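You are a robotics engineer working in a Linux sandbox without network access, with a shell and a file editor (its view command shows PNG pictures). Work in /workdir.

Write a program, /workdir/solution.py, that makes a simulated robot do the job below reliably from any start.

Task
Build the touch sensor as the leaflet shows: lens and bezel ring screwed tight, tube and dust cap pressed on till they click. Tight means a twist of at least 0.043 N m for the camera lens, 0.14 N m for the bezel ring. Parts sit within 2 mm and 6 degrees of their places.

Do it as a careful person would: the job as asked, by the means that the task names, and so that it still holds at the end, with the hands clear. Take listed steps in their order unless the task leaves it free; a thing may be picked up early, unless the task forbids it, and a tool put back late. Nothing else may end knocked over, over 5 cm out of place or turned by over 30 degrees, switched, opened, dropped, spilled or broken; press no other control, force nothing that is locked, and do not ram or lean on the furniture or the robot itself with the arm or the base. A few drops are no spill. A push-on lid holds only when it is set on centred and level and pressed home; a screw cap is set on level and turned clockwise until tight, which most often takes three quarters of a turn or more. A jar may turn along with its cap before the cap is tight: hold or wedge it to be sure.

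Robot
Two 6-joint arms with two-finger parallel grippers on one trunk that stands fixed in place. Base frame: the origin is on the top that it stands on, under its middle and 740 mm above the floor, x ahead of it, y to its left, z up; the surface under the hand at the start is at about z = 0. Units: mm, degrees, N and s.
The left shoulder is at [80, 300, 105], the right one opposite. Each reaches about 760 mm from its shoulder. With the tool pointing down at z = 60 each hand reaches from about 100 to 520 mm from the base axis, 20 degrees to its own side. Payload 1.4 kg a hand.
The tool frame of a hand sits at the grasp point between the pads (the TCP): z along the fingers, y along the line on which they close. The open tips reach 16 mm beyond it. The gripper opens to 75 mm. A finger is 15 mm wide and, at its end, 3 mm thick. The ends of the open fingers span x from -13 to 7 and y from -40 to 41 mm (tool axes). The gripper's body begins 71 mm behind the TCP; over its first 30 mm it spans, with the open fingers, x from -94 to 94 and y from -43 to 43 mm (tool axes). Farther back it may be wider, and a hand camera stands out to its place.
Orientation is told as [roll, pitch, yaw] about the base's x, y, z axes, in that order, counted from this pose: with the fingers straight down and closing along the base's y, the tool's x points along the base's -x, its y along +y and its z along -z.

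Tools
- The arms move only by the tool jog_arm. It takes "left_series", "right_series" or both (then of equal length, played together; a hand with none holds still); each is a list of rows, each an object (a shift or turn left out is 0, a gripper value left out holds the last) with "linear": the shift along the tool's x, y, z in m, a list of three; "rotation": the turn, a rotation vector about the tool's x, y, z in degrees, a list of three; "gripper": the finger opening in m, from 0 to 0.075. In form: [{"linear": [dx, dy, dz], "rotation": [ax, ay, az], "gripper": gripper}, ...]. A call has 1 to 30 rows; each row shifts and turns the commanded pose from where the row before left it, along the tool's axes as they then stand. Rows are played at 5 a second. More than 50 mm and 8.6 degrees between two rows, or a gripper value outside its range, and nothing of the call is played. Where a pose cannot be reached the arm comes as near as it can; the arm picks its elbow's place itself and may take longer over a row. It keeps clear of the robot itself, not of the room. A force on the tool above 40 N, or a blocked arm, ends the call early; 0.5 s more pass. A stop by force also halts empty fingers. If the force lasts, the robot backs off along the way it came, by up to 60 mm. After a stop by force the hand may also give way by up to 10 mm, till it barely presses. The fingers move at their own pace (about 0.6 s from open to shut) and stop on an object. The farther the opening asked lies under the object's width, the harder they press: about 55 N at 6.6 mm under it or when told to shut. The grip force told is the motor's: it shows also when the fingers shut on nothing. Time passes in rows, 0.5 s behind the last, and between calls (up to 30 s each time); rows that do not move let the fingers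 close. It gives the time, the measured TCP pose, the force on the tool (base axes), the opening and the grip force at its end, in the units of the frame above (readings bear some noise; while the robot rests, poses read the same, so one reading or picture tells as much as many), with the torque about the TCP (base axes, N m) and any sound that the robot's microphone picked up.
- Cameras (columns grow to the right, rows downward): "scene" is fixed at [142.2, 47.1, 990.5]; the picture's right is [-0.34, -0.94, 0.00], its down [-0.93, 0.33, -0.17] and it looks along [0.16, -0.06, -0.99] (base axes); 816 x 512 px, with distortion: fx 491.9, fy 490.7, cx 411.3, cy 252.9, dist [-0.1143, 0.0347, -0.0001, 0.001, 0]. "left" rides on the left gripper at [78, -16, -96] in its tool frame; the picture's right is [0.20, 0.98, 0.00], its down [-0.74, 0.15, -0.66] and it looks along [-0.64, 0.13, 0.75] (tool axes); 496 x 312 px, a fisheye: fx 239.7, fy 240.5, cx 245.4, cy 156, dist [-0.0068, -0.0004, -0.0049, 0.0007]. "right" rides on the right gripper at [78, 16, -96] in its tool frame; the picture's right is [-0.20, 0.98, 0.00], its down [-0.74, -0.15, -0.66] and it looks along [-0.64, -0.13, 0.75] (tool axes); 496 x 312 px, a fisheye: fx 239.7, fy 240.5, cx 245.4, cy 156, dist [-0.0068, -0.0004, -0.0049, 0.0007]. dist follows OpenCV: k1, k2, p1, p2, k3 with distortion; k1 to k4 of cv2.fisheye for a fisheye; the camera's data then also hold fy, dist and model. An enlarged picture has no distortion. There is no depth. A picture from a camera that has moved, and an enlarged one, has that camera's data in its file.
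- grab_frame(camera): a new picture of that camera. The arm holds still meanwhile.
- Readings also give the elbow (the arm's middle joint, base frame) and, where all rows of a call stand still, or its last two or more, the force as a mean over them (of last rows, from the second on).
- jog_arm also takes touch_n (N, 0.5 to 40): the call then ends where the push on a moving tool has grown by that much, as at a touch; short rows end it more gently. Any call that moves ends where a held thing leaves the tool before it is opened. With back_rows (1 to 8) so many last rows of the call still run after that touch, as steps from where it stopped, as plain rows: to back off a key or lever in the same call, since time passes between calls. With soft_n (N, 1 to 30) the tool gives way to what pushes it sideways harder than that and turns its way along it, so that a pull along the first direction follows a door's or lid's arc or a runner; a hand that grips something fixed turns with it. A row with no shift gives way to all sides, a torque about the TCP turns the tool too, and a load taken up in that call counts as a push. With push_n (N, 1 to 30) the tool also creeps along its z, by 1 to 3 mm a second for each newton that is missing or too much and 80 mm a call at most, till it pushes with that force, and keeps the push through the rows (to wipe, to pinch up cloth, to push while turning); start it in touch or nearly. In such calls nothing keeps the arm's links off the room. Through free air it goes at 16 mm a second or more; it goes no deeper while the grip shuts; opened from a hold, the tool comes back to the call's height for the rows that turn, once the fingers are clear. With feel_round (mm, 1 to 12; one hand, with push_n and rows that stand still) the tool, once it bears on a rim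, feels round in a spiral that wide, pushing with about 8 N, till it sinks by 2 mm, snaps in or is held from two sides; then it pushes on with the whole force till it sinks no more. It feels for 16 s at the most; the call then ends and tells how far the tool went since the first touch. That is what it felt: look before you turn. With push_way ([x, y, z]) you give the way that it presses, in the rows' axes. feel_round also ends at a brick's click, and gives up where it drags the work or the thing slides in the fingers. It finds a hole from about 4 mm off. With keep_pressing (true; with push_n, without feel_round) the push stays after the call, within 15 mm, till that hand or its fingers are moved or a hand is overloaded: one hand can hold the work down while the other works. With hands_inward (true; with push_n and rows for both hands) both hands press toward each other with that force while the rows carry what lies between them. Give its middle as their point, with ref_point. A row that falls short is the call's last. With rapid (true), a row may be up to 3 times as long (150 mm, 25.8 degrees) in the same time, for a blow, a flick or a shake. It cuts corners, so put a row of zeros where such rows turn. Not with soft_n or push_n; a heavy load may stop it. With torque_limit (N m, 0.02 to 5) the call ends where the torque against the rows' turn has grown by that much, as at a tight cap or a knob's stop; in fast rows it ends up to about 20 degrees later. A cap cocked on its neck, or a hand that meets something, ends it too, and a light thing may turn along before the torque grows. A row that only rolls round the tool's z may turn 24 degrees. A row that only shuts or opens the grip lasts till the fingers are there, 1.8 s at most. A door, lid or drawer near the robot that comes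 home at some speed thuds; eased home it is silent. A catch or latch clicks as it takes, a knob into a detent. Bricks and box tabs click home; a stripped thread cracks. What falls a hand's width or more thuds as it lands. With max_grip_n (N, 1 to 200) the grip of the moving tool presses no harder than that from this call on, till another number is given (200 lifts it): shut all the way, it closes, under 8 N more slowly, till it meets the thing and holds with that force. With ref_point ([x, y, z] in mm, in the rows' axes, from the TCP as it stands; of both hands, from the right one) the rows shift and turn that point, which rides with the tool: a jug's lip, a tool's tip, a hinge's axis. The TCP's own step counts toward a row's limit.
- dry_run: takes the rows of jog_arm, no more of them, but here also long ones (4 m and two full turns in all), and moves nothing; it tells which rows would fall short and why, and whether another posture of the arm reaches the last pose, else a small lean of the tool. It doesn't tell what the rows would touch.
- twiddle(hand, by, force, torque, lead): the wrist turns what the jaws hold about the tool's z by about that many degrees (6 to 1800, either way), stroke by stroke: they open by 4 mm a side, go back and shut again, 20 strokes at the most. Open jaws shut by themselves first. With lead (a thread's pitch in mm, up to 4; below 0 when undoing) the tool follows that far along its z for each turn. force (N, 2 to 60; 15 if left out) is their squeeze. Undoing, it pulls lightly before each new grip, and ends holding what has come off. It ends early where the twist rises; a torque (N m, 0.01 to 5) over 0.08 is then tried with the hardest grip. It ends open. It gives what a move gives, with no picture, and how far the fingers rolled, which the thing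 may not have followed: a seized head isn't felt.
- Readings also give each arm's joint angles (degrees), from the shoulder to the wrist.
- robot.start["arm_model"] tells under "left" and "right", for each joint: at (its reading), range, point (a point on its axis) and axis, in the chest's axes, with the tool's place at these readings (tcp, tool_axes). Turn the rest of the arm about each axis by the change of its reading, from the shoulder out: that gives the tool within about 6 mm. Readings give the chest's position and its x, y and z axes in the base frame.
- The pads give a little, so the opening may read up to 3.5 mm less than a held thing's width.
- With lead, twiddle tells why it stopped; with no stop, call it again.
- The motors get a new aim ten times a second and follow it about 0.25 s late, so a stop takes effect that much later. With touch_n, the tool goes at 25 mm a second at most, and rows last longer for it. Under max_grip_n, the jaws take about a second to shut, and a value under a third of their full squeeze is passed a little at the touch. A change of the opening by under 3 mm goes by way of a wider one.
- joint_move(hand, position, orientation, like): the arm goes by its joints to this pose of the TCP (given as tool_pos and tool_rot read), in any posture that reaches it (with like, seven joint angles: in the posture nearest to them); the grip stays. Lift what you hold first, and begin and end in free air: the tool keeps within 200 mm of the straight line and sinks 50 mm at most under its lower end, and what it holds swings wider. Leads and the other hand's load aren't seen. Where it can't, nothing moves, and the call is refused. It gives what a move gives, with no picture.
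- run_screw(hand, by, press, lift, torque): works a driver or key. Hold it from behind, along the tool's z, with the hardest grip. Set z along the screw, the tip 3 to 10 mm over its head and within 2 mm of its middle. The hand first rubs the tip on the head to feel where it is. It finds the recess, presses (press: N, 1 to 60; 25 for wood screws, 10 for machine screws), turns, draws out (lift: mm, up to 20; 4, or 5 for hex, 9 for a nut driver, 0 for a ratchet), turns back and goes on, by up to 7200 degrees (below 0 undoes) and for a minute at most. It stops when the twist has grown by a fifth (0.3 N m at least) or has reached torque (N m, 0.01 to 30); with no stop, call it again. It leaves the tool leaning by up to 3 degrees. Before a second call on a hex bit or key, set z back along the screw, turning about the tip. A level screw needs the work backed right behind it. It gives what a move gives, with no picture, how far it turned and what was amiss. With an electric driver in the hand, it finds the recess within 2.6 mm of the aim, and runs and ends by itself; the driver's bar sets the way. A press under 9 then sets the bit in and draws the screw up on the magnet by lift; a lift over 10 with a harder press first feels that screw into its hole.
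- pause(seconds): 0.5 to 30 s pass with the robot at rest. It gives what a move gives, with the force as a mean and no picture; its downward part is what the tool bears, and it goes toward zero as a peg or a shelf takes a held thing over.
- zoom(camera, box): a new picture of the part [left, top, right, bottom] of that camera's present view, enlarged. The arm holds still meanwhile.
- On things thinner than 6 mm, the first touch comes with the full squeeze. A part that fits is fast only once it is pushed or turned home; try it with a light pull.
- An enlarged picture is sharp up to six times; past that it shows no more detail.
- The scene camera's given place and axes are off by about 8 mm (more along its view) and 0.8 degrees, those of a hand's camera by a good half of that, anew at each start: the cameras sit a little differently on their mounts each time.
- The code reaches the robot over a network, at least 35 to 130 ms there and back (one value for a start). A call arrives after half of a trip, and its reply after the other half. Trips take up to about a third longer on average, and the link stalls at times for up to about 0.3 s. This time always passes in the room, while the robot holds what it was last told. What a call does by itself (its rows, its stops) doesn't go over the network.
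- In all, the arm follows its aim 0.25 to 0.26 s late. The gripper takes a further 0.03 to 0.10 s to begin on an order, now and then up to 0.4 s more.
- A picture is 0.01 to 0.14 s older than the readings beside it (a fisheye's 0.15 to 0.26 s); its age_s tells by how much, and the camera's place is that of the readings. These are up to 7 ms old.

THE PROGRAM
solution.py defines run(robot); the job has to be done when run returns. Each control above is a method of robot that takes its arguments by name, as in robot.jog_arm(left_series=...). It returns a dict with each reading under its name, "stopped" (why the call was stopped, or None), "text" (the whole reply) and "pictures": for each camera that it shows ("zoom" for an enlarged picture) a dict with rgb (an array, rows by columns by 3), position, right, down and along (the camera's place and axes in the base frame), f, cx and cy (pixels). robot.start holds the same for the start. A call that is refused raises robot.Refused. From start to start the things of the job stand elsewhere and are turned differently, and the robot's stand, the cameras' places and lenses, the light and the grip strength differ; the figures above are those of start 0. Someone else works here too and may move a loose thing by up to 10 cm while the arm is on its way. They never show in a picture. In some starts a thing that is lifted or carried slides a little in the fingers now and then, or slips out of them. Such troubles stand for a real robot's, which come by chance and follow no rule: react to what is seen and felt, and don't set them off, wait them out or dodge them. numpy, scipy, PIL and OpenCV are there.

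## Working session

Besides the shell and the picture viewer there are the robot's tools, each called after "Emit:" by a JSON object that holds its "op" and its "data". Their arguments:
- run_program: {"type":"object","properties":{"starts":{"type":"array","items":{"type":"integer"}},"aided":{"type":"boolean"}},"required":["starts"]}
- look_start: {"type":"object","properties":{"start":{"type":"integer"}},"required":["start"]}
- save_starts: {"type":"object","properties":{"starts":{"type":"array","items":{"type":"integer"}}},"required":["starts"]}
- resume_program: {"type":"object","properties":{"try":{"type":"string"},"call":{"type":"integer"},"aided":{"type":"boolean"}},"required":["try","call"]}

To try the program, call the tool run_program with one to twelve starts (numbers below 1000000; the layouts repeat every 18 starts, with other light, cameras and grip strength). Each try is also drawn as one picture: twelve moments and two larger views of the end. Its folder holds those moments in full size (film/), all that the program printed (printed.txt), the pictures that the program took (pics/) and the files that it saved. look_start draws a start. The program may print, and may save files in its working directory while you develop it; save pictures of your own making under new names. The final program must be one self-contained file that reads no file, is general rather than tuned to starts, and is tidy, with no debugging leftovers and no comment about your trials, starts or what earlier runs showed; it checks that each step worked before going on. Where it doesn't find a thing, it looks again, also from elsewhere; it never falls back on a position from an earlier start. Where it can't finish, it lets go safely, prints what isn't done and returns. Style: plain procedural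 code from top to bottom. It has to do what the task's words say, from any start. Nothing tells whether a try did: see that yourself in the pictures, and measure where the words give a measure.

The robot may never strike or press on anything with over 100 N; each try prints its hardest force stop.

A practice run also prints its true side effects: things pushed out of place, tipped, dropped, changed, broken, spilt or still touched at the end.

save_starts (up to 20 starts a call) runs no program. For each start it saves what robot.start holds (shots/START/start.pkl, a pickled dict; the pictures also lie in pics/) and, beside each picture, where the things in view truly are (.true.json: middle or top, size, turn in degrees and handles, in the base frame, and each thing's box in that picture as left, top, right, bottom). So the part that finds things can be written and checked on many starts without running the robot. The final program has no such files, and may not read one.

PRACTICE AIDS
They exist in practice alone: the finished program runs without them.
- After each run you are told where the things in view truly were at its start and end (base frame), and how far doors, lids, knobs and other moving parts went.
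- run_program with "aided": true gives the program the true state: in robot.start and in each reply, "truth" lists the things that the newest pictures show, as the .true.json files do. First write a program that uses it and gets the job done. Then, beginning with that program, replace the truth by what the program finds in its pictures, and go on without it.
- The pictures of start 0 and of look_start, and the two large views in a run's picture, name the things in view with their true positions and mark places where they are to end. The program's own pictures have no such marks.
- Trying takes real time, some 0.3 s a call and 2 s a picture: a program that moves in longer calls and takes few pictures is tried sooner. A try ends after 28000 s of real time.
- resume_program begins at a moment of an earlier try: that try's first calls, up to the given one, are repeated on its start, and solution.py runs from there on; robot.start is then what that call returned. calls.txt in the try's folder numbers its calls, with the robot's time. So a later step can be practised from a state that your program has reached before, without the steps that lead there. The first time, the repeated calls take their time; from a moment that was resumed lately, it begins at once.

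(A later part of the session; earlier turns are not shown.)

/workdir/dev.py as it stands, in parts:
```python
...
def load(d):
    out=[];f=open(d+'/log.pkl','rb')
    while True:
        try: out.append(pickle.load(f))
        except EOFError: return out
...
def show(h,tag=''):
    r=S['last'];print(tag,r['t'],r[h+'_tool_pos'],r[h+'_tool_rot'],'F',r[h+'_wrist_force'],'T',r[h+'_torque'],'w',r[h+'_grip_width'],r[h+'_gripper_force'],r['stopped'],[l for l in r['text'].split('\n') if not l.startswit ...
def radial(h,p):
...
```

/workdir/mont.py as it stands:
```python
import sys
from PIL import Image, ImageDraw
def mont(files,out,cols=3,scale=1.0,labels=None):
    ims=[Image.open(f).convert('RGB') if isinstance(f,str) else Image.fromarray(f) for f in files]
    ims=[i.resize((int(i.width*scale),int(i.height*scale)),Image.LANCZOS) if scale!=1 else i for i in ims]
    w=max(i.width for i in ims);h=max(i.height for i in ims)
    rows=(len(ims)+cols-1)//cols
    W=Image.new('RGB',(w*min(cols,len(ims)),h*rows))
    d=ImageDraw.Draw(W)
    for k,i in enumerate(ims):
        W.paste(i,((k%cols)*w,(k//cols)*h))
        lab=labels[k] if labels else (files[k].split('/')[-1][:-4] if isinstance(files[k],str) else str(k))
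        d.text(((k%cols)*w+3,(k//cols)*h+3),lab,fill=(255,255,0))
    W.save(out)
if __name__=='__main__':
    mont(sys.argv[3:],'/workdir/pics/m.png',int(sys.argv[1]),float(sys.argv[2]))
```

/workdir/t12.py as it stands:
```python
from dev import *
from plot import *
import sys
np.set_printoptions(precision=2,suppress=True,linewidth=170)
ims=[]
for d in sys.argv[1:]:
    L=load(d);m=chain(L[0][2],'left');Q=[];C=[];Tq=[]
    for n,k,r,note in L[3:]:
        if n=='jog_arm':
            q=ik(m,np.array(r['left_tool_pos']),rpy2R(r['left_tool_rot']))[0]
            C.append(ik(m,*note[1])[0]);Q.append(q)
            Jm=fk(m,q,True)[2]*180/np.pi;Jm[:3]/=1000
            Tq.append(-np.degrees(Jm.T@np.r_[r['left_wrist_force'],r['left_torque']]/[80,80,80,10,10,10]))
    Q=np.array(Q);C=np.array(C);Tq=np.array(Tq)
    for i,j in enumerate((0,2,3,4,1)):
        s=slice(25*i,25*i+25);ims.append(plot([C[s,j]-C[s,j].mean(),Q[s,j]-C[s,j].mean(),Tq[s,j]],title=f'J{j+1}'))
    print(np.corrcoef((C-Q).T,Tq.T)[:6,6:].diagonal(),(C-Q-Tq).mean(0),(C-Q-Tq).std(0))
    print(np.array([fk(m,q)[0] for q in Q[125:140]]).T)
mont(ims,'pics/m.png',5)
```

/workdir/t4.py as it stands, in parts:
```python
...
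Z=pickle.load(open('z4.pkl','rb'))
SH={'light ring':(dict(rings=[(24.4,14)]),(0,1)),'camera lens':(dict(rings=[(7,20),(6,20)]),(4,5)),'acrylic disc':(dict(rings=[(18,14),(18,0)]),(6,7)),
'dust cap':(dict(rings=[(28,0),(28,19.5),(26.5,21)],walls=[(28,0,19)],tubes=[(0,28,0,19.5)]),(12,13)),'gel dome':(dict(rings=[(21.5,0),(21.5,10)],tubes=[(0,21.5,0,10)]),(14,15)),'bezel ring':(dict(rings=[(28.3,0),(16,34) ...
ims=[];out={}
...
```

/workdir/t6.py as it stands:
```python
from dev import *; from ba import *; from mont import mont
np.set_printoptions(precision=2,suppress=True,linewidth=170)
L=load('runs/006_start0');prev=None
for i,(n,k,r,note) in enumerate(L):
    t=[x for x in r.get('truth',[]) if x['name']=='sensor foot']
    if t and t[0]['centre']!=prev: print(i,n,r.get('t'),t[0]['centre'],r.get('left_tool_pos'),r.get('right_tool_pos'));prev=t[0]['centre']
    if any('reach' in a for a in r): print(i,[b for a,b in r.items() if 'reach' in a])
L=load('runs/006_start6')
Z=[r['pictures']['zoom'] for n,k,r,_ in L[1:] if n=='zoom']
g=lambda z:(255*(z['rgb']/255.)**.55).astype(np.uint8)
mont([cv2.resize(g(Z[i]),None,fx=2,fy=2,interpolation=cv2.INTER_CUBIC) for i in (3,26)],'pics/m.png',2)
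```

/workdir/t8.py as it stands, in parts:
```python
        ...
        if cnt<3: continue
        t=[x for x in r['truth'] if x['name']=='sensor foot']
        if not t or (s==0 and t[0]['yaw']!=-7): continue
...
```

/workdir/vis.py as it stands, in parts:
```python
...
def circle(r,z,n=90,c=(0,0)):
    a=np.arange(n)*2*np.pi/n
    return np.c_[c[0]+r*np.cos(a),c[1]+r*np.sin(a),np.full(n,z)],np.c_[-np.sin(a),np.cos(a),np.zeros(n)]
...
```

View /workdir/pics/m.png

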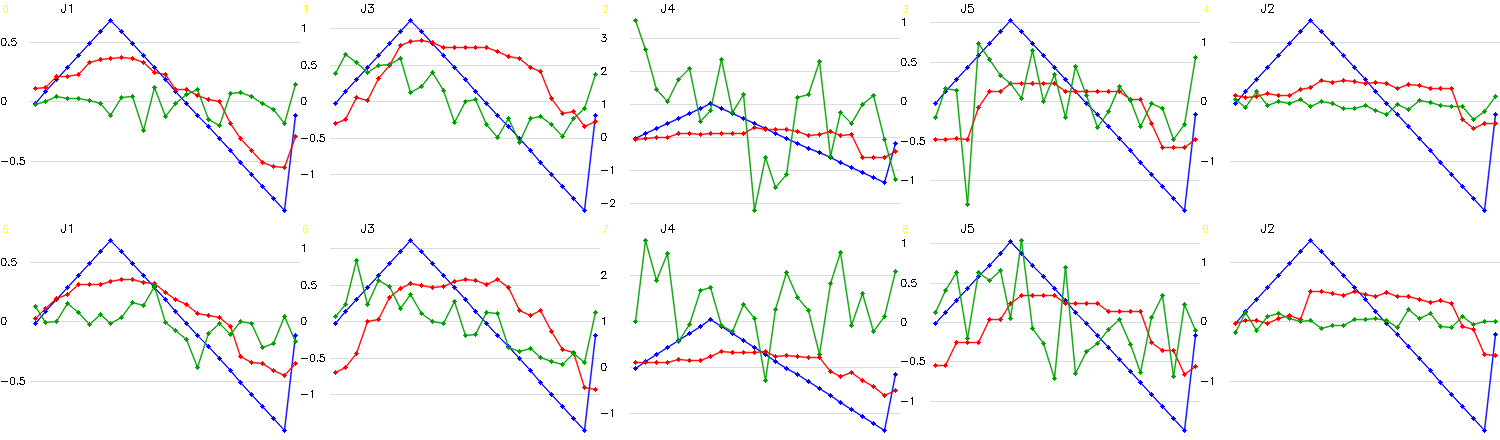

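```bash
cd /workdir && mkdir -p old src && mv t1.py t3.py t4.py t5.py t6.py t8.py t9.py t11.py t12.py p4.pkl foot.pkl old/ 
cat > src/a_base.py <<'E'
"""Builds the touch sensor on its foot, part by part, guided by the cameras.

Lengths are in mm, angles in degrees, forces in N. A pose is a 4 x 4 matrix in the base frame.
"""
from types import SimpleNamespace

import cv2
import numpy as np

HANDS = ('left', 'right')
bot = SimpleNamespace()


class Trouble(Exception):
    """A step did not work out."""


# ---------------------------------------------------------------- poses

def turn(vector):
    """Rotation matrix of a rotation vector."""
    return cv2.Rodrigues(np.radians(np.asarray(vector, float)))[0]


def turn_vector(matrix):
    """Rotation vector of a rotation matrix."""
    skew = np.array([matrix[2, 1] - matrix[1, 2], matrix[0, 2] - matrix[2, 0], matrix[1, 0] - matrix[0, 1]]) / 2
    sine, cosine = np.linalg.norm(skew), (np.trace(matrix) - 1) / 2
    if sine < 1e-6 and cosine < 0:
        return np.degrees(cv2.Rodrigues(np.ascontiguousarray(matrix))[0].ravel())
    return np.degrees(skew * np.arctan2(sine, cosine) / max(sine, 1e-12))


def frame(position=(0, 0, 0), axes=np.eye(3)):
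    pose = np.eye(4)
    pose[:3, :3], pose[:3, 3] = axes, position
    return pose


def upright(position, yaw=0.0):
    return frame(position, turn([0, 0, yaw]))


def inverse(pose):
    return frame(-pose[:3, :3].T @ pose[:3, 3], pose[:3, :3].T)


def carry(pose, points):
    return np.asarray(points, float) @ pose[:3, :3].T + pose[:3, 3]


def nudged(pose, step):
    """The pose shifted by step[:3] and turned about its own origin by step[3:]."""
    return frame(pose[:3, 3] + step[:3], turn(step[3:]) @ pose[:3, :3])


def gap_between(start, goal):
    """The step that nudges start to goal."""
    return np.r_[goal[:3, 3] - start[:3, 3], turn_vector(goal[:3, :3] @ start[:3, :3].T)]


def squared_up(columns):
    u, _, vt = np.linalg.svd(np.array(columns, float).T)
    return u @ vt


def wrap(angle, period=360):
    return (angle + period / 2) % period - period / 2


def heading(vector):
    return np.degrees(np.arctan2(vector[1], vector[0]))


def along(angle):
    return np.array([np.cos(np.radians(angle)), np.sin(np.radians(angle)), 0])


def tilt_of(pose):
    return np.degrees(np.arccos(np.clip(pose[2, 2], -1, 1)))


def apart(a, b):
    return np.hypot(a[0] - b[0], a[1] - b[1])

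E
cat > src/b_arm.py <<'E'

# ---------------------------------------------------------------- arms

DOWN = np.diag([-1.0, 1.0, -1.0])
JOINTS = [0, 1, 3, 4, 5, 6]
STIFFNESS = np.radians([80, 80, 80, 10, 10, 10])        # N m a degree
FRICTION = np.array([0.33, 1.0, 0.62, 0.55, 0.55, 0.55])   # degrees by which a sliding joint trails
SAG = np.array([0, -0.2, -0.1, 0, 0, 0])
STILL = {'linear': [0, 0, 0]}


def ask(control, **arguments):
    reply = getattr(bot.robot, control)(**arguments)
    if 'left_tool_pos' in reply:
        bot.reply = reply
    return reply


def new_arm(hand, start):
    told, chest = start['arm_model'][hand], np.array(start['chest position'])
    axes = np.array(told['axis'])[JOINTS]
    arm = SimpleNamespace(hand=hand, side=1 if hand == 'left' else -1,
                          at=np.array(told['at'])[JOINTS], limits=np.array(told['range'])[JOINTS],
                          points=np.array(told['point'])[JOINTS] + chest,
                          axes=axes / np.linalg.norm(axes, axis=1)[:, None],
                          tool=frame(told['tcp'] + chest, squared_up(told['tool_axes'])),
                          errors=np.zeros(14), sightings=[], in_step=False, held=None, opening=75)
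    arm.base = arm.points[0]
    arm.aim = joints(arm)
    arm.told_mount = inverse(read_pose(arm)) @ camera_pose(start['pictures'][hand])
    arm.mount = arm.told_mount
    return arm


def camera_pose(picture):
    return frame(picture['position'], squared_up([picture['right'], picture['down'], picture['along']]))


def read_pose(arm):
    roll, pitch, yaw = bot.reply[arm.hand + '_tool_rot']
    axes = turn([0, 0, yaw]) @ turn([0, pitch, 0]) @ turn([roll, 0, 0]) @ DOWN
    return frame(bot.reply[arm.hand + '_tool_pos'], axes)


def chain(arm, q):
    """Tool pose as the motors tell it, and its change with each joint (mm and degrees a degree)."""
    axes, shift = np.eye(3), np.zeros(3)
    spins, hubs = np.zeros((6, 3)), np.zeros((6, 3))
    for j in range(6):
        spins[j], hubs[j] = axes @ arm.axes[j], axes @ arm.points[j] + shift
        axes = axes @ turn(arm.axes[j] * (q[j] - arm.at[j]))
        shift = hubs[j] - axes @ arm.points[j]
    pose = frame(shift, axes) @ arm.tool
    return pose, np.vstack([np.radians(np.cross(spins, pose[:3, 3] - hubs)).T, spins.T])


def bending(q):
    """How far the shoulder and the elbow give under the arm's weight, by the unit of their two errors."""
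    upper, fore = np.sin(np.radians(q[1])), np.sin(np.radians(q[1] + q[2]))
    return np.array([[0, upper + fore - 1.3, 0, 0, 0, 0], [0, 0, fore - 0.9, 0, 0, 0]]).T


def true_chain(arm, q):
    """As chain, but with the errors of this arm that the pictures have brought out."""
    pose, rates = chain(arm, q + arm.errors[:6] + bending(q) @ arm.errors[12:])
    tool = pose @ frame(arm.errors[6:9], turn(arm.errors[9:12]))
    return tool, rates_at(rates, tool[:3, 3] - pose[:3, 3])


def rates_at(rates, lever):
    return np.vstack([rates[:3] + np.radians(np.cross(rates[3:].T, lever)).T, rates[3:]])


def solve(arm, goal, q=None, model=true_chain):
    """Joint angles for a tool pose, or None where there are none."""
    if q is None:
        azimuth = heading(goal[:3, 3] - arm.base)
        twist = wrap(heading(goal[:3, 1]) - 90 - azimuth)
        q = [azimuth * arm.axes[0, 2], 25, 80, 75, 90, twist * np.sign(arm.axes[5, 2])]
    q, weight = np.array(q, float), np.array([1, 1, 1, 3, 3, 3])
    for _ in range(40):
        pose, rates = model(arm, q)
        miss, rates = gap_between(pose, goal) * weight, rates * weight[:, None]
        if np.abs(miss).max() < 2e-3:
            return q
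        step = np.linalg.solve(rates.T @ rates + 1e-3 * np.eye(6), rates.T @ miss)
        q += step * min(1, 20 / np.abs(step).max())
    return None


def allowed(arm, q, margin=2.0):
    return q is not None and np.all(q > arm.limits[:, 0] + margin) and np.all(q < arm.limits[:, 1] - margin)


def joints(arm, pose=None):
    rough = np.array(bot.reply[arm.hand + '_joint angles'])[JOINTS]
    fine = solve(arm, read_pose(arm) if pose is None else pose, rough, chain)
    return rough if fine is None else fine


def tool_pose(arm):
    return true_chain(arm, joints(arm))[0]


def grip_width(arm):
    return bot.reply[arm.hand + '_grip_width']


def rows_through(arm, path):
    """Rows of jog_arm that lead the motors' aim through these joint angles, and the angles after each."""
    rows, stations, last = [], [], arm.aim
    for q in path:
        step = gap_between(chain(arm, last)[0], chain(arm, q)[0])
        parts = int(max(np.linalg.norm(step[:3]) / 45, np.linalg.norm(step[3:]) / 8)) + 1
        for between in np.linspace(last, q, parts + 1)[1:]:
            step = inverse(chain(arm, last)[0]) @ chain(arm, between)[0]
            rows.append({'linear': (step[:3, 3] / 1000).tolist(), 'rotation': turn_vector(step[:3, :3]).tolist()})
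            stations.append(between)
            last = between
    return rows, stations


def fell_short(reply):
    return any('out of reach' in key or 'fall short' in key for key in reply)


def play(arm, path, opening=None, rest=0, **options):
    """Leads the motors' aim through joint angles. Tells whether the whole way was played."""
    rows, stations = rows_through(arm, list(path) + [path[-1]] * rest)
    if opening is not None:
        arm.opening = opening
        rows[0]['gripper'] = opening / 1000
    for first in range(0, len(rows), 30):
        reply = ask('jog_arm', **{arm.hand + '_series': rows[first:first + 30]}, **options)
        if reply['stopped'] or fell_short(reply):
            lose_step(arm)
            return False
        arm.aim = stations[first:first + 30][-1]
    return True


def lose_step(arm):
    arm.aim, arm.in_step = joints(arm), False


def regain_step(arm):
    """In free air, sets the motors' aim to a known pose again."""
    if arm.in_step:
        return
    hand, q = arm.hand, joints(arm)
    try:
        ask('joint_move', hand=hand, position=bot.reply[hand + '_tool_pos'],
            orientation=bot.reply[hand + '_tool_rot'], like=bot.reply[hand + '_joint angles'])
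        arm.aim, arm.in_step = q, True
    except bot.robot.Refused:
        pass


def set_fingers(arm, opening, squeeze=None):
    arm.opening = opening
    limit = {} if squeeze is None else {'max_grip_n': squeeze}
    ask('jog_arm', **{arm.hand + '_series': [{'gripper': opening / 1000}]}, **limit)


def with_lead(start, path):
    """The path with each joint's aim so far ahead as its friction will make it trail."""
    led, way, last = [], np.zeros(6), start
    for q in path:
        way = np.clip(way + (q - last) / 0.15, -1, 1)
        led.append(q + SAG + way * FRICTION)
        last = q
    return led


def eased(count):
    return (1 - np.cos(np.pi * np.arange(1, count + 1) / count)) / 2


def glide(arm, goal, pace=20, rest=1, **options):
    """Moves the tool along a straight line."""
    q = start = joints(arm)
    here = true_chain(arm, q)[0]
    step, path = gap_between(here, goal), []
    count = int(1.5 * max(np.linalg.norm(step[:3]) / pace, np.linalg.norm(step[3:]) / 8)) + 1
    for share in eased(count):
        q = solve(arm, nudged(here, step * share), q)
        if not allowed(arm, q, 0):
            raise Trouble('a pose is out of reach')
        path.append(q)
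    return play(arm, with_lead(start, path), rest=rest, **options)


def settle(arm, goal, tip=(0, 0, 0), sideways=0.4, vertical=1.0, angular=0.6, tries=14):
    """Works the joints against their friction till a point of the tool is where the goal pose has it."""
    tip, push, last = frame(tip), np.zeros(6), None
    slack = np.array([sideways, sideways, vertical, angular, angular, angular])
    for _ in range(tries):
        q = joints(arm)
        pose, rates = true_chain(arm, q)
        miss = gap_between(pose @ tip, goal @ tip) / slack
        if max(np.hypot(*miss[:2]), np.abs(miss[2:]).max()) < 1:
            return True
        rates = rates_at(rates, pose[:3, :3] @ tip[:3, 3]) / slack[:, None]
        step = np.linalg.solve(rates.T @ rates + np.eye(6), rates.T @ miss)
        if last is not None:
            stuck = (np.abs(step) > 0.1) & (step * last > 0) & (np.abs(step) > 0.7 * np.abs(last))
            push = np.where(step * last > 0, push + 0.1 * stuck * np.sign(step), 0)
        last = step
        if not play(arm, [q + step + SAG + FRICTION * np.clip(step / 0.06, -1, 1) + push]):
            break
    return False


def hand_pose(position, yaw):
    """Fingers down; at yaw 0 the camera looks along the base's x."""
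    return frame(position, turn([0, 0, yaw]) @ DOWN)


def leaning(arm, pose, lean, about=None):
    """The tool pose swung about a point, so that the fingers point outward from the arm's base."""
    about = pose[:3, 3] if about is None else about
    swing = turn(-lean * along(heading(about - arm.base) + 90))
    return frame(about + swing @ (pose[:3, 3] - about), swing @ pose[:3, :3])


def reachable(arm, pose, leans=range(0, 61, 4), about=None):
    """Joint angles for the pose, leaning it as little as needed."""
    for lean in leans:
        q = solve(arm, leaning(arm, pose, lean, about))
        if allowed(arm, q):
            return q
    return None

E
cat > src/c_fit.py <<'E'

# ---------------------------------------------------------------- fitting a shape's edges to pictures

RAY_STEPS = np.r_[np.arange(0.7, 10, 0.7), np.arange(10, 100, 2.0)].astype(np.float32)


def edge_field(rgb, blur):
    """Products of the picture's slopes, from which the strength of an edge in any direction follows."""
    tone = np.log(rgb.astype(np.float32) + 12)
    tone = cv2.GaussianBlur(2 * tone - tone.mean(2, keepdims=True), (0, 0), blur)
    gx, gy = (cv2.Sobel(tone, cv2.CV_32F, a, 1 - a) * (blur / 8) for a in (1, 0))
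    return np.dstack([(gx * gx).mean(2), (2 * gx * gy).mean(2), (gy * gy).mean(2)])


def make_view(picture, pose):
    return SimpleNamespace(rgb=picture['rgb'], pose=pose, f=picture['f'],
                           centre=np.array([picture['cx'], picture['cy']]),
                           sharp=edge_field(picture['rgb'], 1.0), soft=edge_field(picture['rgb'], 3.0))


def project(view, points):
    local = (points - view.pose[:3, 3]) @ view.pose[:3, :3]
    return view.f * local[..., :2] / np.maximum(local[..., 2:], 1) + view.centre


def in_picture(view, pixels):
    height, width = view.rgb.shape[:2]
    return (pixels.min(-1) > 3) & (pixels[..., 0] < width - 4) & (pixels[..., 1] < height - 4)


def sample(image, pixels):
    flat = pixels.reshape(-1, 2).astype(np.float32)
    grid = np.pad(flat, ((0, 1024 - len(flat) % 1024), (0, 0))).reshape(-1, 1024, 2)
    values = cv2.remap(image, grid, None, cv2.INTER_LINEAR).reshape((-1,) + image.shape[2:])
    return values[:len(flat)].reshape(pixels.shape[:-1] + image.shape[2:])


def edge_strength(field, pixels, normals):
    g, nx, ny = sample(field, pixels), normals[..., 0], normals[..., 1]
    return np.sqrt(np.maximum(0, g[..., 0] * nx ** 2 + g[..., 1] * (nx * ny) + g[..., 2] * ny ** 2))


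def saturate(strength):
    return strength / (strength + 0.03)


def pixels_and_normals(view, points, tangents):
    pixels = project(view, points)
    run = project(view, points + 0.05 * tangents) - pixels
    run /= np.linalg.norm(run, axis=-1, keepdims=True) + 1e-12
    return pixels, np.stack([run[..., 1], -run[..., 0]], -1)


def outline(shape, eye, spacing):
    """Points and tangents on a shape's edges, in its own frame.

    rings: (radius, z, x); lines: two ends; walls: (radius, z0, z1, x), the two sides of a cylinder seen from eye.
    """
    points, tangents = [], []
    for radius, z, x in shape.get('rings', ()):
        angle = np.linspace(0, 2 * np.pi, max(12, int(2 * np.pi * radius / spacing)), endpoint=False)
        points.append(np.c_[x + radius * np.cos(angle), radius * np.sin(angle), z + 0 * angle])
        tangents.append(np.c_[-np.sin(angle), np.cos(angle), 0 * angle])
    lines = list(shape.get('lines', ()))
    for radius, z0, z1, x in shape.get('walls', ()):
        spread = np.degrees(np.arccos(min(1, radius / (apart(eye, (x, 0)) + 1e-9))))
        for side in (spread, -spread):
            foot = radius * along(heading(eye - (x, 0, 0)) + side)
            lines.append((foot + (x, 0, z0), foot + (x, 0, z1)))
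    for a, b in np.array(lines, float):
        length = np.linalg.norm(b - a)
        count = max(2, int(length / spacing))
        points.append(a + (np.arange(count)[:, None] + 0.5) / count * (b - a))
        tangents.append(np.tile((b - a) / length, (count, 1)))
    return np.vstack(points), np.vstack(tangents)


def inside(shape, points, margin):
    """Which points lie in a shape's solids.

    tubes: (inner, outer, z0, z1, x); boxes: (half x, half y, z0, z1); fingers: their opening.
    """
    x, y, z = points[..., 0], points[..., 1], points[..., 2]
    hit, radial = np.zeros(x.shape, bool), np.hypot(x, y)
    for inner, outer, z0, z1, x0 in shape.get('tubes', ()):
        r = np.hypot(x - x0, y) if x0 else radial
        hit |= (r > (inner - margin if inner else -1)) & (r < outer + margin) & (z > z0 - margin) & (z < z1 + margin)
    for half_x, half_y, z0, z1 in shape.get('boxes', ()):
        hit |= (np.abs(x) < half_x + margin) & (np.abs(y) < half_y + margin) & (z > z0 - margin) & (z < z1 + margin)
    if 'fingers' in shape:
        out, back = np.abs(y) - shape['fingers'] / 2, 16 - z
        hit |= ((out > -margin) & (out < np.maximum(3 + 0.2 * back, 0.45 * back - 5) + margin) & (back > -margin)
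                & (x < 5.3 + margin) & (x > -5.5 - 0.92 * back - margin))
        hit |= (x < 5.3) & (z < -45 - 0.6 * np.maximum(x + 50, 0))
    return hit


def visible_edges(view, shape, pose, screens=(), spacing=1.2):
    """The part of the outline that neither the shape itself nor one of the screens (shape, pose) hides."""
    eye = carry(inverse(pose), view.pose[:3, 3])
    points, tangents = outline(shape, eye, spacing)
    for other, place, margin in [(shape, pose, -0.2)] + [(*screen, 1.0) for screen in screens]:
        into = inverse(place) @ pose
        starts = carry(into, points).astype(np.float32)
        rays = (carry(into, eye) - starts).astype(np.float32)
        rays /= np.linalg.norm(rays, axis=1, keepdims=True)
        steps = RAY_STEPS if margin < 0 else RAY_STEPS[3:]
        free = ~inside(other, starts[:, None] + steps[:, None] * rays[:, None], margin).any(1)
        points, tangents = points[free], tangents[free]
    return points, tangents


def match_edges(view, points, tangents, reach):
    """For each point the nearby edge: its offset along the normal, its weight, and the normal."""
    pixels, normals = pixels_and_normals(view, points, tangents)
    offsets = np.arange(-reach - 1, reach + 1.5)
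    profile = edge_strength(view.sharp, pixels[:, None] + offsets[:, None] * normals[:, None], normals[:, None])
    middle = profile[:, 1:-1]
    peaks = (middle >= profile[:, :-2]) & (middle > profile[:, 2:])
    merit = peaks * np.sqrt(middle) * np.exp(-(offsets[1:-1] / reach) ** 2)
    rows, best = np.arange(len(pixels)), merit.argmax(1) + 1
    before, peak, after = profile[rows, best - 1], profile[rows, best], profile[rows, best + 1]
    found = (merit.max(1) > 0) & in_picture(view, pixels)
    offset = offsets[best] + 0.5 * (before - after) / np.minimum(before - 2 * peak + after, -1e-9)
    return np.where(found, offset, 0), found * saturate(peak) ** 2, normals


def pixel_rates(view, points, normals, origin):
    """How far each point moves along its normal with a step of the pose."""
    local = (points - view.pose[:3, 3]) @ view.pose[:3, :3]
    depth = local[:, 2:]
    shift = view.f / depth * np.c_[normals, -(normals * local[:, :2]).sum(1, keepdims=True) / depth]
    shift = shift @ view.pose[:3, :3].T
    return np.c_[shift, np.radians(np.cross(points - origin, shift))]


def refine(views, shape, pose, expected, doubt, screens=(), reaches=(10, 8, 6, 4, 3, 3, 2, 2)):
    """Pulls a shape's pose onto the edges in the views. doubt: how far it may lie from the expected pose."""
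    stiffness = 1 / np.array(doubt, float) ** 2
    for index, reach in enumerate(reaches):
        if index % 5 == 0:
            edges = [visible_edges(view, shape, pose, screens) for view in views]
        rates, offsets, weights = [], [], []
        for view, (points, tangents) in zip(views, edges):
            points = carry(pose, points)
            offset, weight, normals = match_edges(view, points, tangents @ pose[:3, :3].T, reach)
            rates.append(pixel_rates(view, points, normals, pose[:3, 3]))
            offsets.append(offset)
            weights.append(weight)
        rates, offsets, weights = np.vstack(rates), np.concatenate(offsets), np.concatenate(weights)
        pull, step = stiffness * gap_between(pose, expected), np.zeros(6)
        for _ in range(4):
            trust = weights / (reach * (1 + ((offsets - rates @ step) / (0.25 * reach)) ** 2)) ** 2
            step = np.linalg.solve(rates.T @ (rates * trust[:, None]) + np.diag(stiffness),
                                   rates.T @ (trust * offsets) + pull)
        pose = nudged(pose, step)
    shown = sum(in_picture(view, project(view, carry(pose, points))).sum() for view, (points, _) in zip(views, edges))
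    agreement = (np.sqrt(weights) / (1 + (offsets - rates @ step) ** 2)).sum() / max(shown, 30)
    return pose, agreement


def rough_places(view, shape, pose, span, depth, screens=(), count=3):
    """The best few places of a shape within span across the line of sight and within depth along it."""
    points, tangents = visible_edges(view, shape, pose, screens)
    stride = len(points) // 250 + 1
    points, tangents = carry(pose, points[::stride]), tangents[::stride] @ pose[:3, :3].T
    if not len(points):
        return []
    normals = pixels_and_normals(view, points, tangents)[1]
    sight = points.mean(0) - view.pose[:3, 3]
    distance = np.linalg.norm(sight)
    pitch = max(4 * distance / view.f, span / 22)
    across = np.arange(-int(span / pitch), int(span / pitch) + 1) * pitch
    slides = np.stack(np.meshgrid(across, across), -1)
    places = []
    for further in np.linspace(-depth, depth, 2 * int(np.ceil(depth / 6)) + 1):
        shift = sight / distance * further
        pixels = project(view, points + shift)
        scale = view.f / (distance + further)
        merit = saturate(edge_strength(view.soft, pixels + slides[:, :, None] * scale, normals)).mean(-1)
        tops = np.argwhere(merit == cv2.dilate(merit, np.ones((3, 3))))
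        places += [(merit[i, j], shift + view.pose[:3, :2] @ slides[i, j]) for i, j in tops]
    places.sort(key=lambda place: -place[0])
    return [frame(pose[:3, 3] + shift, pose[:3, :3]) for _, shift in places[:count]]


def fit(views, shape, expected, span, depth, swing, screens=(), yaws=(0,), count=3):
    """Finds a shape near its expected pose. Gives the pose and how well its edges agree (0 to 1)."""
    doubt = [max(span, depth)] * 3 + [swing, swing, swing + 2]
    best = expected, 0.0
    for yaw in yaws:
        turned = expected @ upright((0, 0, 0), yaw)
        for start in rough_places(views[0], shape, turned, span, depth, screens, count):
            best = max(best, refine(views, shape, start, turned, doubt, screens), key=lambda found: found[1])
    return best

E
cat > build.py <<'E'
import glob,sys
s=''.join(open(f).read() for f in sorted(glob.glob('/workdir/src/[a-z]_*.py')))
open('/workdir/sol.py','w').write(s.rstrip('\n')+'\n')
E
python3 - <<'E'
import pickle,numpy as np
st=pickle.load(open('/workdir/shots/0/start.pkl','rb'))
print(st['arm_model']['left']); print(st['arm_model']['right']['range'],st['arm_model']['right']['axis']);print({k:v for k,v in st['pictures']['left'].items() if k!='rgb'});print({k:v for k,v in st['pictures']['scene'].items() if k!='rgb'})
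E
```

```text
{'at': [0.57, 24.87, 0.0, 75.33, 79.92, 89.36, 0.91], 'range': [[-148.0, 173.0], [-88.0, 118.0], [0.0, 0.0], [2.0, 175.0], [-88.0, 88.0], [2.0, 178.0], [-118.0, 118.0]], 'point': [[60.0, 300.0, -40.9], [80.0, 299.8, 0.0], [80.0, 299.8, 0.0], [191.0, 298.7, 239.5], [442.8, 296.2, 255.2], [482.1, 295.8, 181.1], [442.5, 295.8, 145.9]], 'axis': [[0.0, 0.0, -1.0], [0.0099, 1.0, 0.0], [0.0, 0.0, 0.0], [0.0099, 1.0, 0.0], [0.0099, 1.0, 0.0], [1.0, -0.0099, -0.0021], [0.0022, 0.0112, 0.9999]], 'slides': [False, False, False, False, False, False, False], 'tcp': [398.2, 294.1, 15.0], 'tool_axes': [[-1.0, -0.0061, 0.0023], [-0.0061, 0.9999, -0.0112], [-0.0022, -0.0112, -0.9999]]}
[[-148.0, 173.0], [-88.0, 118.0], [0.0, 0.0], [2.0, 175.0], [-88.0, 88.0], [2.0, 178.0], [-118.0, 118.0]] [[0.0, 0.0, 1.0], [-0.0087, 1.0, 0.0], [0.0, 0.0, 0.0], [-0.0087, 1.0, 0.0], [-0.0087, 1.0, 0.0], [-1.0, -0.0087, 0.0054], [-0.0055, 0.0094, -0.9999]]
{'position': array([320.2, 280. , 217.7]), 'right': array([-0.2086,  0.978 , -0.0112]), 'down': array([0.7388, 0.165 , 0.6535]), 'along': array([ 0.641 ,  0.128 , -0.7568]), 'f': 239.7, 'cx': 245.4, 'cy': 156.0, 'fy': 240.5, 'dist': array([-0.0068, -0.0004, -0.0049,  0.0007]), 'model': 'fisheye', 'age_s': 0.197}
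{'position': array([142.2,  47.1, 990.5]), 'right': array([-0.3356, -0.942 ,  0.    ]), 'down': array([-0.9291,  0.3309, -0.1651]), 'along': array([ 0.1555, -0.0554, -0.9863]), 'f': 491.9, 'cx': 411.3, 'cy': 252.9, 'fy': 490.7, 'dist': array([-1.143e-01,  3.470e-02, -1.000e-04,  1.000e-03,  0.000e+00]), 'model': 'radial', 'age_s': 0.05}
```

```bash
cd /workdir && cat > src/d_shapes.py <<'E'

# ---------------------------------------------------------------- the parts

def rectangle(half_x, half_y, z):
    corners = [(half_x, half_y, z), (-half_x, half_y, z), (-half_x, -half_y, z), (half_x, -half_y, z)]
    return [(corners[i - 1], corners[i]) for i in range(4)]


def lathe(rings, walls, tubes):
    return dict(rings=[(*ring, 0) for ring in rings], walls=[(*wall, 0) for wall in walls],
                tubes=[(*tube, 0) for tube in tubes])


def finger_edges(opening, eye):
    lines = []
    for side in (1, -1):
        edges = [((5, 3.08, 14), (5.09, 7.53, -11.5)), ((5.31, 9.44, -16.5), (5.23, 16.18, -32.5)),
                 ((5, 0, 15.5), (5, 2.2, 16.05))]
        if side * eye[1] < opening / 2 - 2:
            edges += [((5, 0, 15.5), (-3.9, 0, 15.9)), ((-8.75, -0.29, 12.5), (-31.42, 0.73, -12.5))]
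        lines += list((np.array(edges) + (0, opening / 2, 0)) * (1, side, 1))
    return dict(lines=lines)


SHAPES = {
    'foot': dict(
        lines=rectangle(52, 41.9, 10.2) + rectangle(52, 41.9, 0),
        rings=[(21.28, 10.2, 0), (21.28, 15.3, 0), (20.2, 16.7, 0), (3.7, 10.2, 36.56), (4.05, 16.7, 13.1),
               (4.05, 16.7, -13.1), (4.05, 21.1, 13.1), (4.05, 21.1, -13.1), (1.6, 29, 13.1), (0.93, 29.3, -13.1)],
        walls=[(2.63, 23, 28, 13.1), (1.89, 23, 28, -13.1), (4.05, 17, 20, 13.1), (4.05, 17, 20, -13.1)],
        boxes=[(52, 42, 0, 10.2)],
        tubes=[(0, 21.28, 0, 15.3, 0), (0, 20.2, 0, 16.7, 0), (0, 4.05, 0, 21.1, 13.1), (0, 4.05, 0, 21.1, -13.1),
               (0, 2.63, 0, 29, 13.1), (0, 1.89, 0, 29, -13.1)]),
    'board': dict(
        lines=[((14, s * 10, z), (-14, s * 10, z)) for s in (1, -1) for z in (0, 2.4)]
        + [((s * 18, 6, z), (s * 18, -6, z)) for s in (1, -1) for z in (0, 2.4)]
        + [((s * 18, t * 6, 2.4), (s * 14, t * 10, 2.4)) for s in (1, -1) for t in (1, -1)]
        + rectangle(7.5, 7.5, 16) + rectangle(7.5, 7.5, 2.4),
        rings=[(3, 2.4, 13.1), (2.3, 2.4, -13.1), (6.7, 16, 0)],
        boxes=[(18, 6, 0, 2.4), (14, 10, 0, 2.4), (7.5, 7.5, 0, 16)]),
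    'lens': lathe([(10, 8), (10, 19), (7, 20), (6, 20)], [(10, 8, 19)], [(0, 10, 8, 19), (0, 7, 8, 20)]),
    'tube': lathe([(24, 0), (24.5, 47), (22.5, 48)], [(24, 0, 40)], [(22, 24, 0, 48)]),
    'ring': lathe([(24.4, 14), (24.4, 5), (18.3, 14), (14.3, 9)], [], [(18.3, 24.4, 5, 14), (14.3, 21, 0, 9)]),
    'disc': lathe([(18, 13.5), (18, 0)], [], [(0, 18, 0, 13.5)]),
    'dome': lathe([(21.5, 10), (21.5, 0), (16, 10)], [], [(0, 21.5, 0, 10), (0, 13, 0, 18)]),
    'bezel': lathe([(28.3, 0), (28.3, 24), (24, 34), (16.5, 34)], [(28.3, 0, 24)], [(0, 28.3, 0, 24), (16.5, 24, 0, 34)]),
    'cap': lathe([(28, 0), (28, 19.5), (26.5, 21)], [(28, 0, 19.5)], [(0, 28, 0, 19.5), (0, 26.5, 0, 21)]),
}
HEIGHT = dict(foot=30, board=16, lens=20, tube=48, ring=14, disc=14, dome=22, bezel=34, cap=21)
RADIUS = dict(foot=67, board=20, lens=10, tube=24.5, ring=24.5, disc=18, dome=21.5, bezel=28.5, cap=28)

E
cat > src/e_look.py <<'E'

# ---------------------------------------------------------------- looking with a hand's camera

def hand_view(arm, middle, radius):
    """An enlarged picture round a point, with the camera's pose and the tool's as they were then."""
    lens = bot.robot.start['pictures'][arm.hand]
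    height, width = lens['rgb'].shape[:2]
    local = carry(inverse(tool_pose(arm) @ arm.mount), middle)
    off_axis = np.hypot(*local[:2]) + 1e-9
    u, v = np.array([lens['cx'], lens['cy']]) + lens['f'] * np.arctan2(off_axis, local[2]) * local[:2] / off_axis
    half = max(26, lens['f'] * np.arctan(radius / np.linalg.norm(local)))
    u, v = np.clip(u, 20, width - 20), np.clip(v, 20, height - 20)
    box = [max(0, u - half), max(0, v - half), min(width, u + half), min(height, v + half)]
    picture = ask('zoom', camera=arm.hand, box=[int(side) for side in box])['pictures']['zoom']
    q = joints(arm, camera_pose(picture) @ inverse(arm.told_mount))
    tool = true_chain(arm, q)[0]
    view = make_view(picture, tool @ arm.mount)
    view.q, view.tool, view.fingers = q, tool, (dict(fingers=grip_width(arm)), tool)
    return view


def find_mount(arm):
    """Measures where the camera sits relative to the fingertips."""
    shifts = []
    for opening in (50, 62, 75):
        set_fingers(arm, opening)
        view = hand_view(arm, tool_pose(arm)[:3, 3], opening / 2 + 22)
        view.pose = arm.told_mount
        shape = finger_edges(opening, view.pose[:3, 3])
        starts = rough_places(view, shape, frame(), 12, 12, count=6)
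        pose, _ = max((refine([view], shape, start, frame(), [6, 6, 6, 0.2, 0.2, 0.2]) for start in starts),
                      key=lambda found: found[1])
        shifts.append(gap_between(frame(), pose))
    arm.mount = inverse(nudged(frame(), np.median(shifts, axis=0))) @ arm.told_mount
    return np.array(shifts)


ERROR_DOUBT = np.array([1, 2, 2, 2.5, 2.5, 2.5, 3, 3, 3, 1, 1, 1, 0.7, 0.7])


def note_sighting(arm, view, pose, label, doubt):
    """Keeps the sight of a thing that stands on the table. Sights with one label are of one unmoved thing."""
    arm.sightings.append((view.q, inverse(view.tool) @ pose, label, np.array(doubt, float)))


def learn_errors(arm):
    """Finds the arm's errors that best put all sighted things level on the table and each in one place."""
    labels = sorted({label for _, _, label, _ in arm.sightings})
    for _ in range(3):
        normal = np.diag(np.r_[1 / ERROR_DOUBT ** 2, np.full(3 * len(labels), 1e-9)])
        right, firsts = np.r_[-arm.errors / ERROR_DOUBT ** 2, np.zeros(3 * len(labels))], {}
        for q, in_tool, label, doubt in arm.sightings:
            tool, rates = true_chain(arm, q)
            pose, axes, slot = tool @ in_tool, tool[:3, :3], 14 + 3 * labels.index(label)
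            rates = np.hstack([rates, np.kron(np.eye(2), axes), rates @ bending(q), np.zeros((6, 3 * len(labels)))])
            rates = rates_at(rates, pose[:3, 3] - tool[:3, 3])
            rates[[0, 1, 5], [slot, slot + 1, slot + 2]] = -1
            first = firsts.setdefault(label, upright((*pose[:2, 3], 0), heading(pose[:3, 0])))
            miss = gap_between(pose, first)
            if doubt[5] > 30:
                miss[3:] = np.degrees(np.cross(pose[:3, 2], (0, 0, 1)))
            normal += rates.T @ (rates / doubt[:, None] ** 2)
            right += rates.T @ (miss / doubt ** 2)
        arm.errors = arm.errors + np.linalg.solve(normal, right)[:14]

E
cat > dv.py <<'E'
"""development helpers round sol.py"""
import sys,pickle,time,os
sys.path.insert(0,'/workdir')
import sol
from sol import *
from dev import Rec,load
from mont import mont
np.set_printoptions(precision=2,suppress=True,linewidth=190)
cv2.setNumThreads(1)
TN={'foot':'sensor foot','board':'camera board','ring':'light ring','disc':'acrylic disc','dome':'gel dome','lens':'camera lens','tube':'sensor tube','bezel':'bezel ring','cap':'dust cap','holder':'lens holder'}
def startno(): return int(os.getcwd().split('start')[-1])
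def truth(name,r=None):
    for t in (r or bot.reply).get('truth',()):
        if t['name']==TN[name]: return t
def true_pose(name,r=None):
    t=truth(name,r);return upright((*t['centre'][:2],t['foot_top_z'][0]),t['yaw'])
def draw(view,items,scale=1,gamma=.6):
    im=cv2.resize((255*(view.rgb/255.)**gamma).astype(np.uint8),None,fx=scale,fy=scale,interpolation=cv2.INTER_CUBIC)
    for k,(shape,pose,screens) in enumerate(items):
        P,T=visible_edges(view,shape,pose,screens)
        for u in (project(view,carry(pose,P))+.5)*scale-.5:
            cv2.circle(im,tuple(int(round(x*16)) for x in np.clip(u,-1e4,1e4)),int(10+3*scale),((255,0,255),(255,255,0),(0,255,0))[k%3],-1,cv2.LINE_AA,4)
    return im
def slim(view): return {k:v for k,v in vars(view).items() if k not in('sharp','soft')}
def fat(d):
    v=SimpleNamespace(**d);v.sharp=edge_field(v.rgb,1.0);v.soft=edge_field(v.rgb,3.0);return v
def keep(tag,view,**k):
    with open('views.pkl','ab') as f: pickle.dump(dict(tag=tag,view=slim(view),t=bot.reply['t'],truth=bot.reply.get('truth'),**k),f)
def loadall(fn):
    out=[]
    with open(fn,'rb') as f:
        while True:
            try: out.append(pickle.load(f))
            except EOFError: return out
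def notes(r=None):
    r=r or bot.reply
    return [l for l in r['text'].split('\n') if not l.startswith(('left_','right_','chest','t:'))]
def show(arm,tag=''):
    r=bot.reply;h=arm.hand
    print(tag,r['t'],tool_pose(arm)[:3,3],'F',r[h+'_wrist_force'],'T',r[h+'_torque'],'w',r[h+'_grip_width'],r[h+'_gripper_force'],notes(),flush=True)
class Light(Rec):
    def __getattr__(s,n):
        def call(**k):
            r=getattr(s.r,n)(**k)
            pickle.dump((n,k,{a:b for a,b in r.items() if a!='pictures'},{h:bot.arms[h].aim.copy() for h in getattr(bot,'arms',{})}),s.f); s.f.flush()
            return r
        return call
def begin(robot):
    bot.robot=Light(robot);bot.reply=robot.start
    bot.arms={h:new_arm(h,robot.start) for h in HANDS}
def hop(arm,goal,z=125):
    """crude transit for experiments"""
    regain_step(arm)
    q0=joints(arm);a=true_chain(arm,q0)[0];path=[]
    def polar(T): 
        d=T[:3,3]-arm.base;az=heading(d);return np.array([np.hypot(*d[:2]),az,T[2,3],wrap(heading(T[:3,1])-90-az)])
    A,B=polar(a),polar(goal);A1=A.copy();B1=B.copy();A1[2]=max(z,A[2]);B1[2]=max(z,B[2])
    for P,Q in((A,A1),(A1,B1),(B1,B)):
        n=int(1.5*max(abs(P[0]-Q[0])/35,abs(P[1]-Q[1])/6,abs(P[2]-Q[2])/30,abs(P[3]-Q[3]+P[1]-Q[1])/8,abs(P[3]-Q[3])/8))+1
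        for s in eased(n):
            r,az,zz,tw=P+(Q-P)*s;p=arm.base+r*along(az);p[2]=zz
            path.append(reachable(arm,hand_pose(p,az+tw)))
    q=solve(arm,goal)
    if allowed(arm,q): path.append(q)
    ok=play(arm,with_lead(q0,path),rest=2)
    if not ok: print('HOP FAILED',notes())
E
cat > solution.py <<'E'
import sys; sys.path.insert(0,'/workdir')
from dv import *
GR=dict(board=(4,20,5),lens=(11,20,0),tube=(26,49,0),ring=(7,49,0),disc=(6,36,0),dome=(4,43,0),bezel=(12,57,0),cap=(8,56,0))
def look(arm,name,exp,span,depth,tag):
    v=hand_view(arm,carry(exp,(0,0,HEIGHT[name]/2)),RADIUS[name]*1.15+span)
    pose,ag=fit([v],SHAPES[name],exp,span,depth,3,[v.fingers],yaws=(-3,3) if name in('foot','board') else (0,))
    keep(tag,v,name=name,pose=pose,hand=arm.hand)
    print(tag,name,gap_between(true_pose(name),pose),round(ag,2),flush=True)
    return v,pose
def run(robot):
    begin(robot);s=startno()
    for h in HANDS:
        arm=bot.arms[h]
        hop(arm,hand_pose((260,300*arm.side,120),0))
        print(h,find_mount(arm))
        hop(arm,hand_pose((260,400*arm.side,120),30*arm.side))
    for h in HANDS:
        arm=bot.arms[h]
        for name in ('foot',)+tuple(GR):
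            c=true_pose(name)[:3,3];r=apart(c,arm.base);az=heading(c-arm.base)
            if r>425 or r<175: continue
            for i,(tw,dz) in enumerate(((0,70),(-80,50),(80,50))):
                if name!='foot' and i and (i+len(name))%2: continue
                hop(arm,hand_pose((c[0],c[1],max(HEIGHT[name]+dz,85)),az+tw),z=100)
                if apart(true_pose(name)[:3,3],c)>5: print('moved',name);c=true_pose(name)[:3,3]
                v,pose=look(arm,name,true_pose(name),28,20,f'cal{i}')
        hop(arm,hand_pose((260,400*arm.side,120),30*arm.side))
        for i in range(12):
            g=hand_pose((260,400*arm.side,120)+np.random.uniform(-3,3,3),30*arm.side);t=bot.reply['t'];ok=settle(arm,g,tip=(0,0,15));print(ok,round(bot.reply['t']-t,1),gap_between(tool_pose(arm),g))
E
python3 build.py
```

```text
(no output)
```

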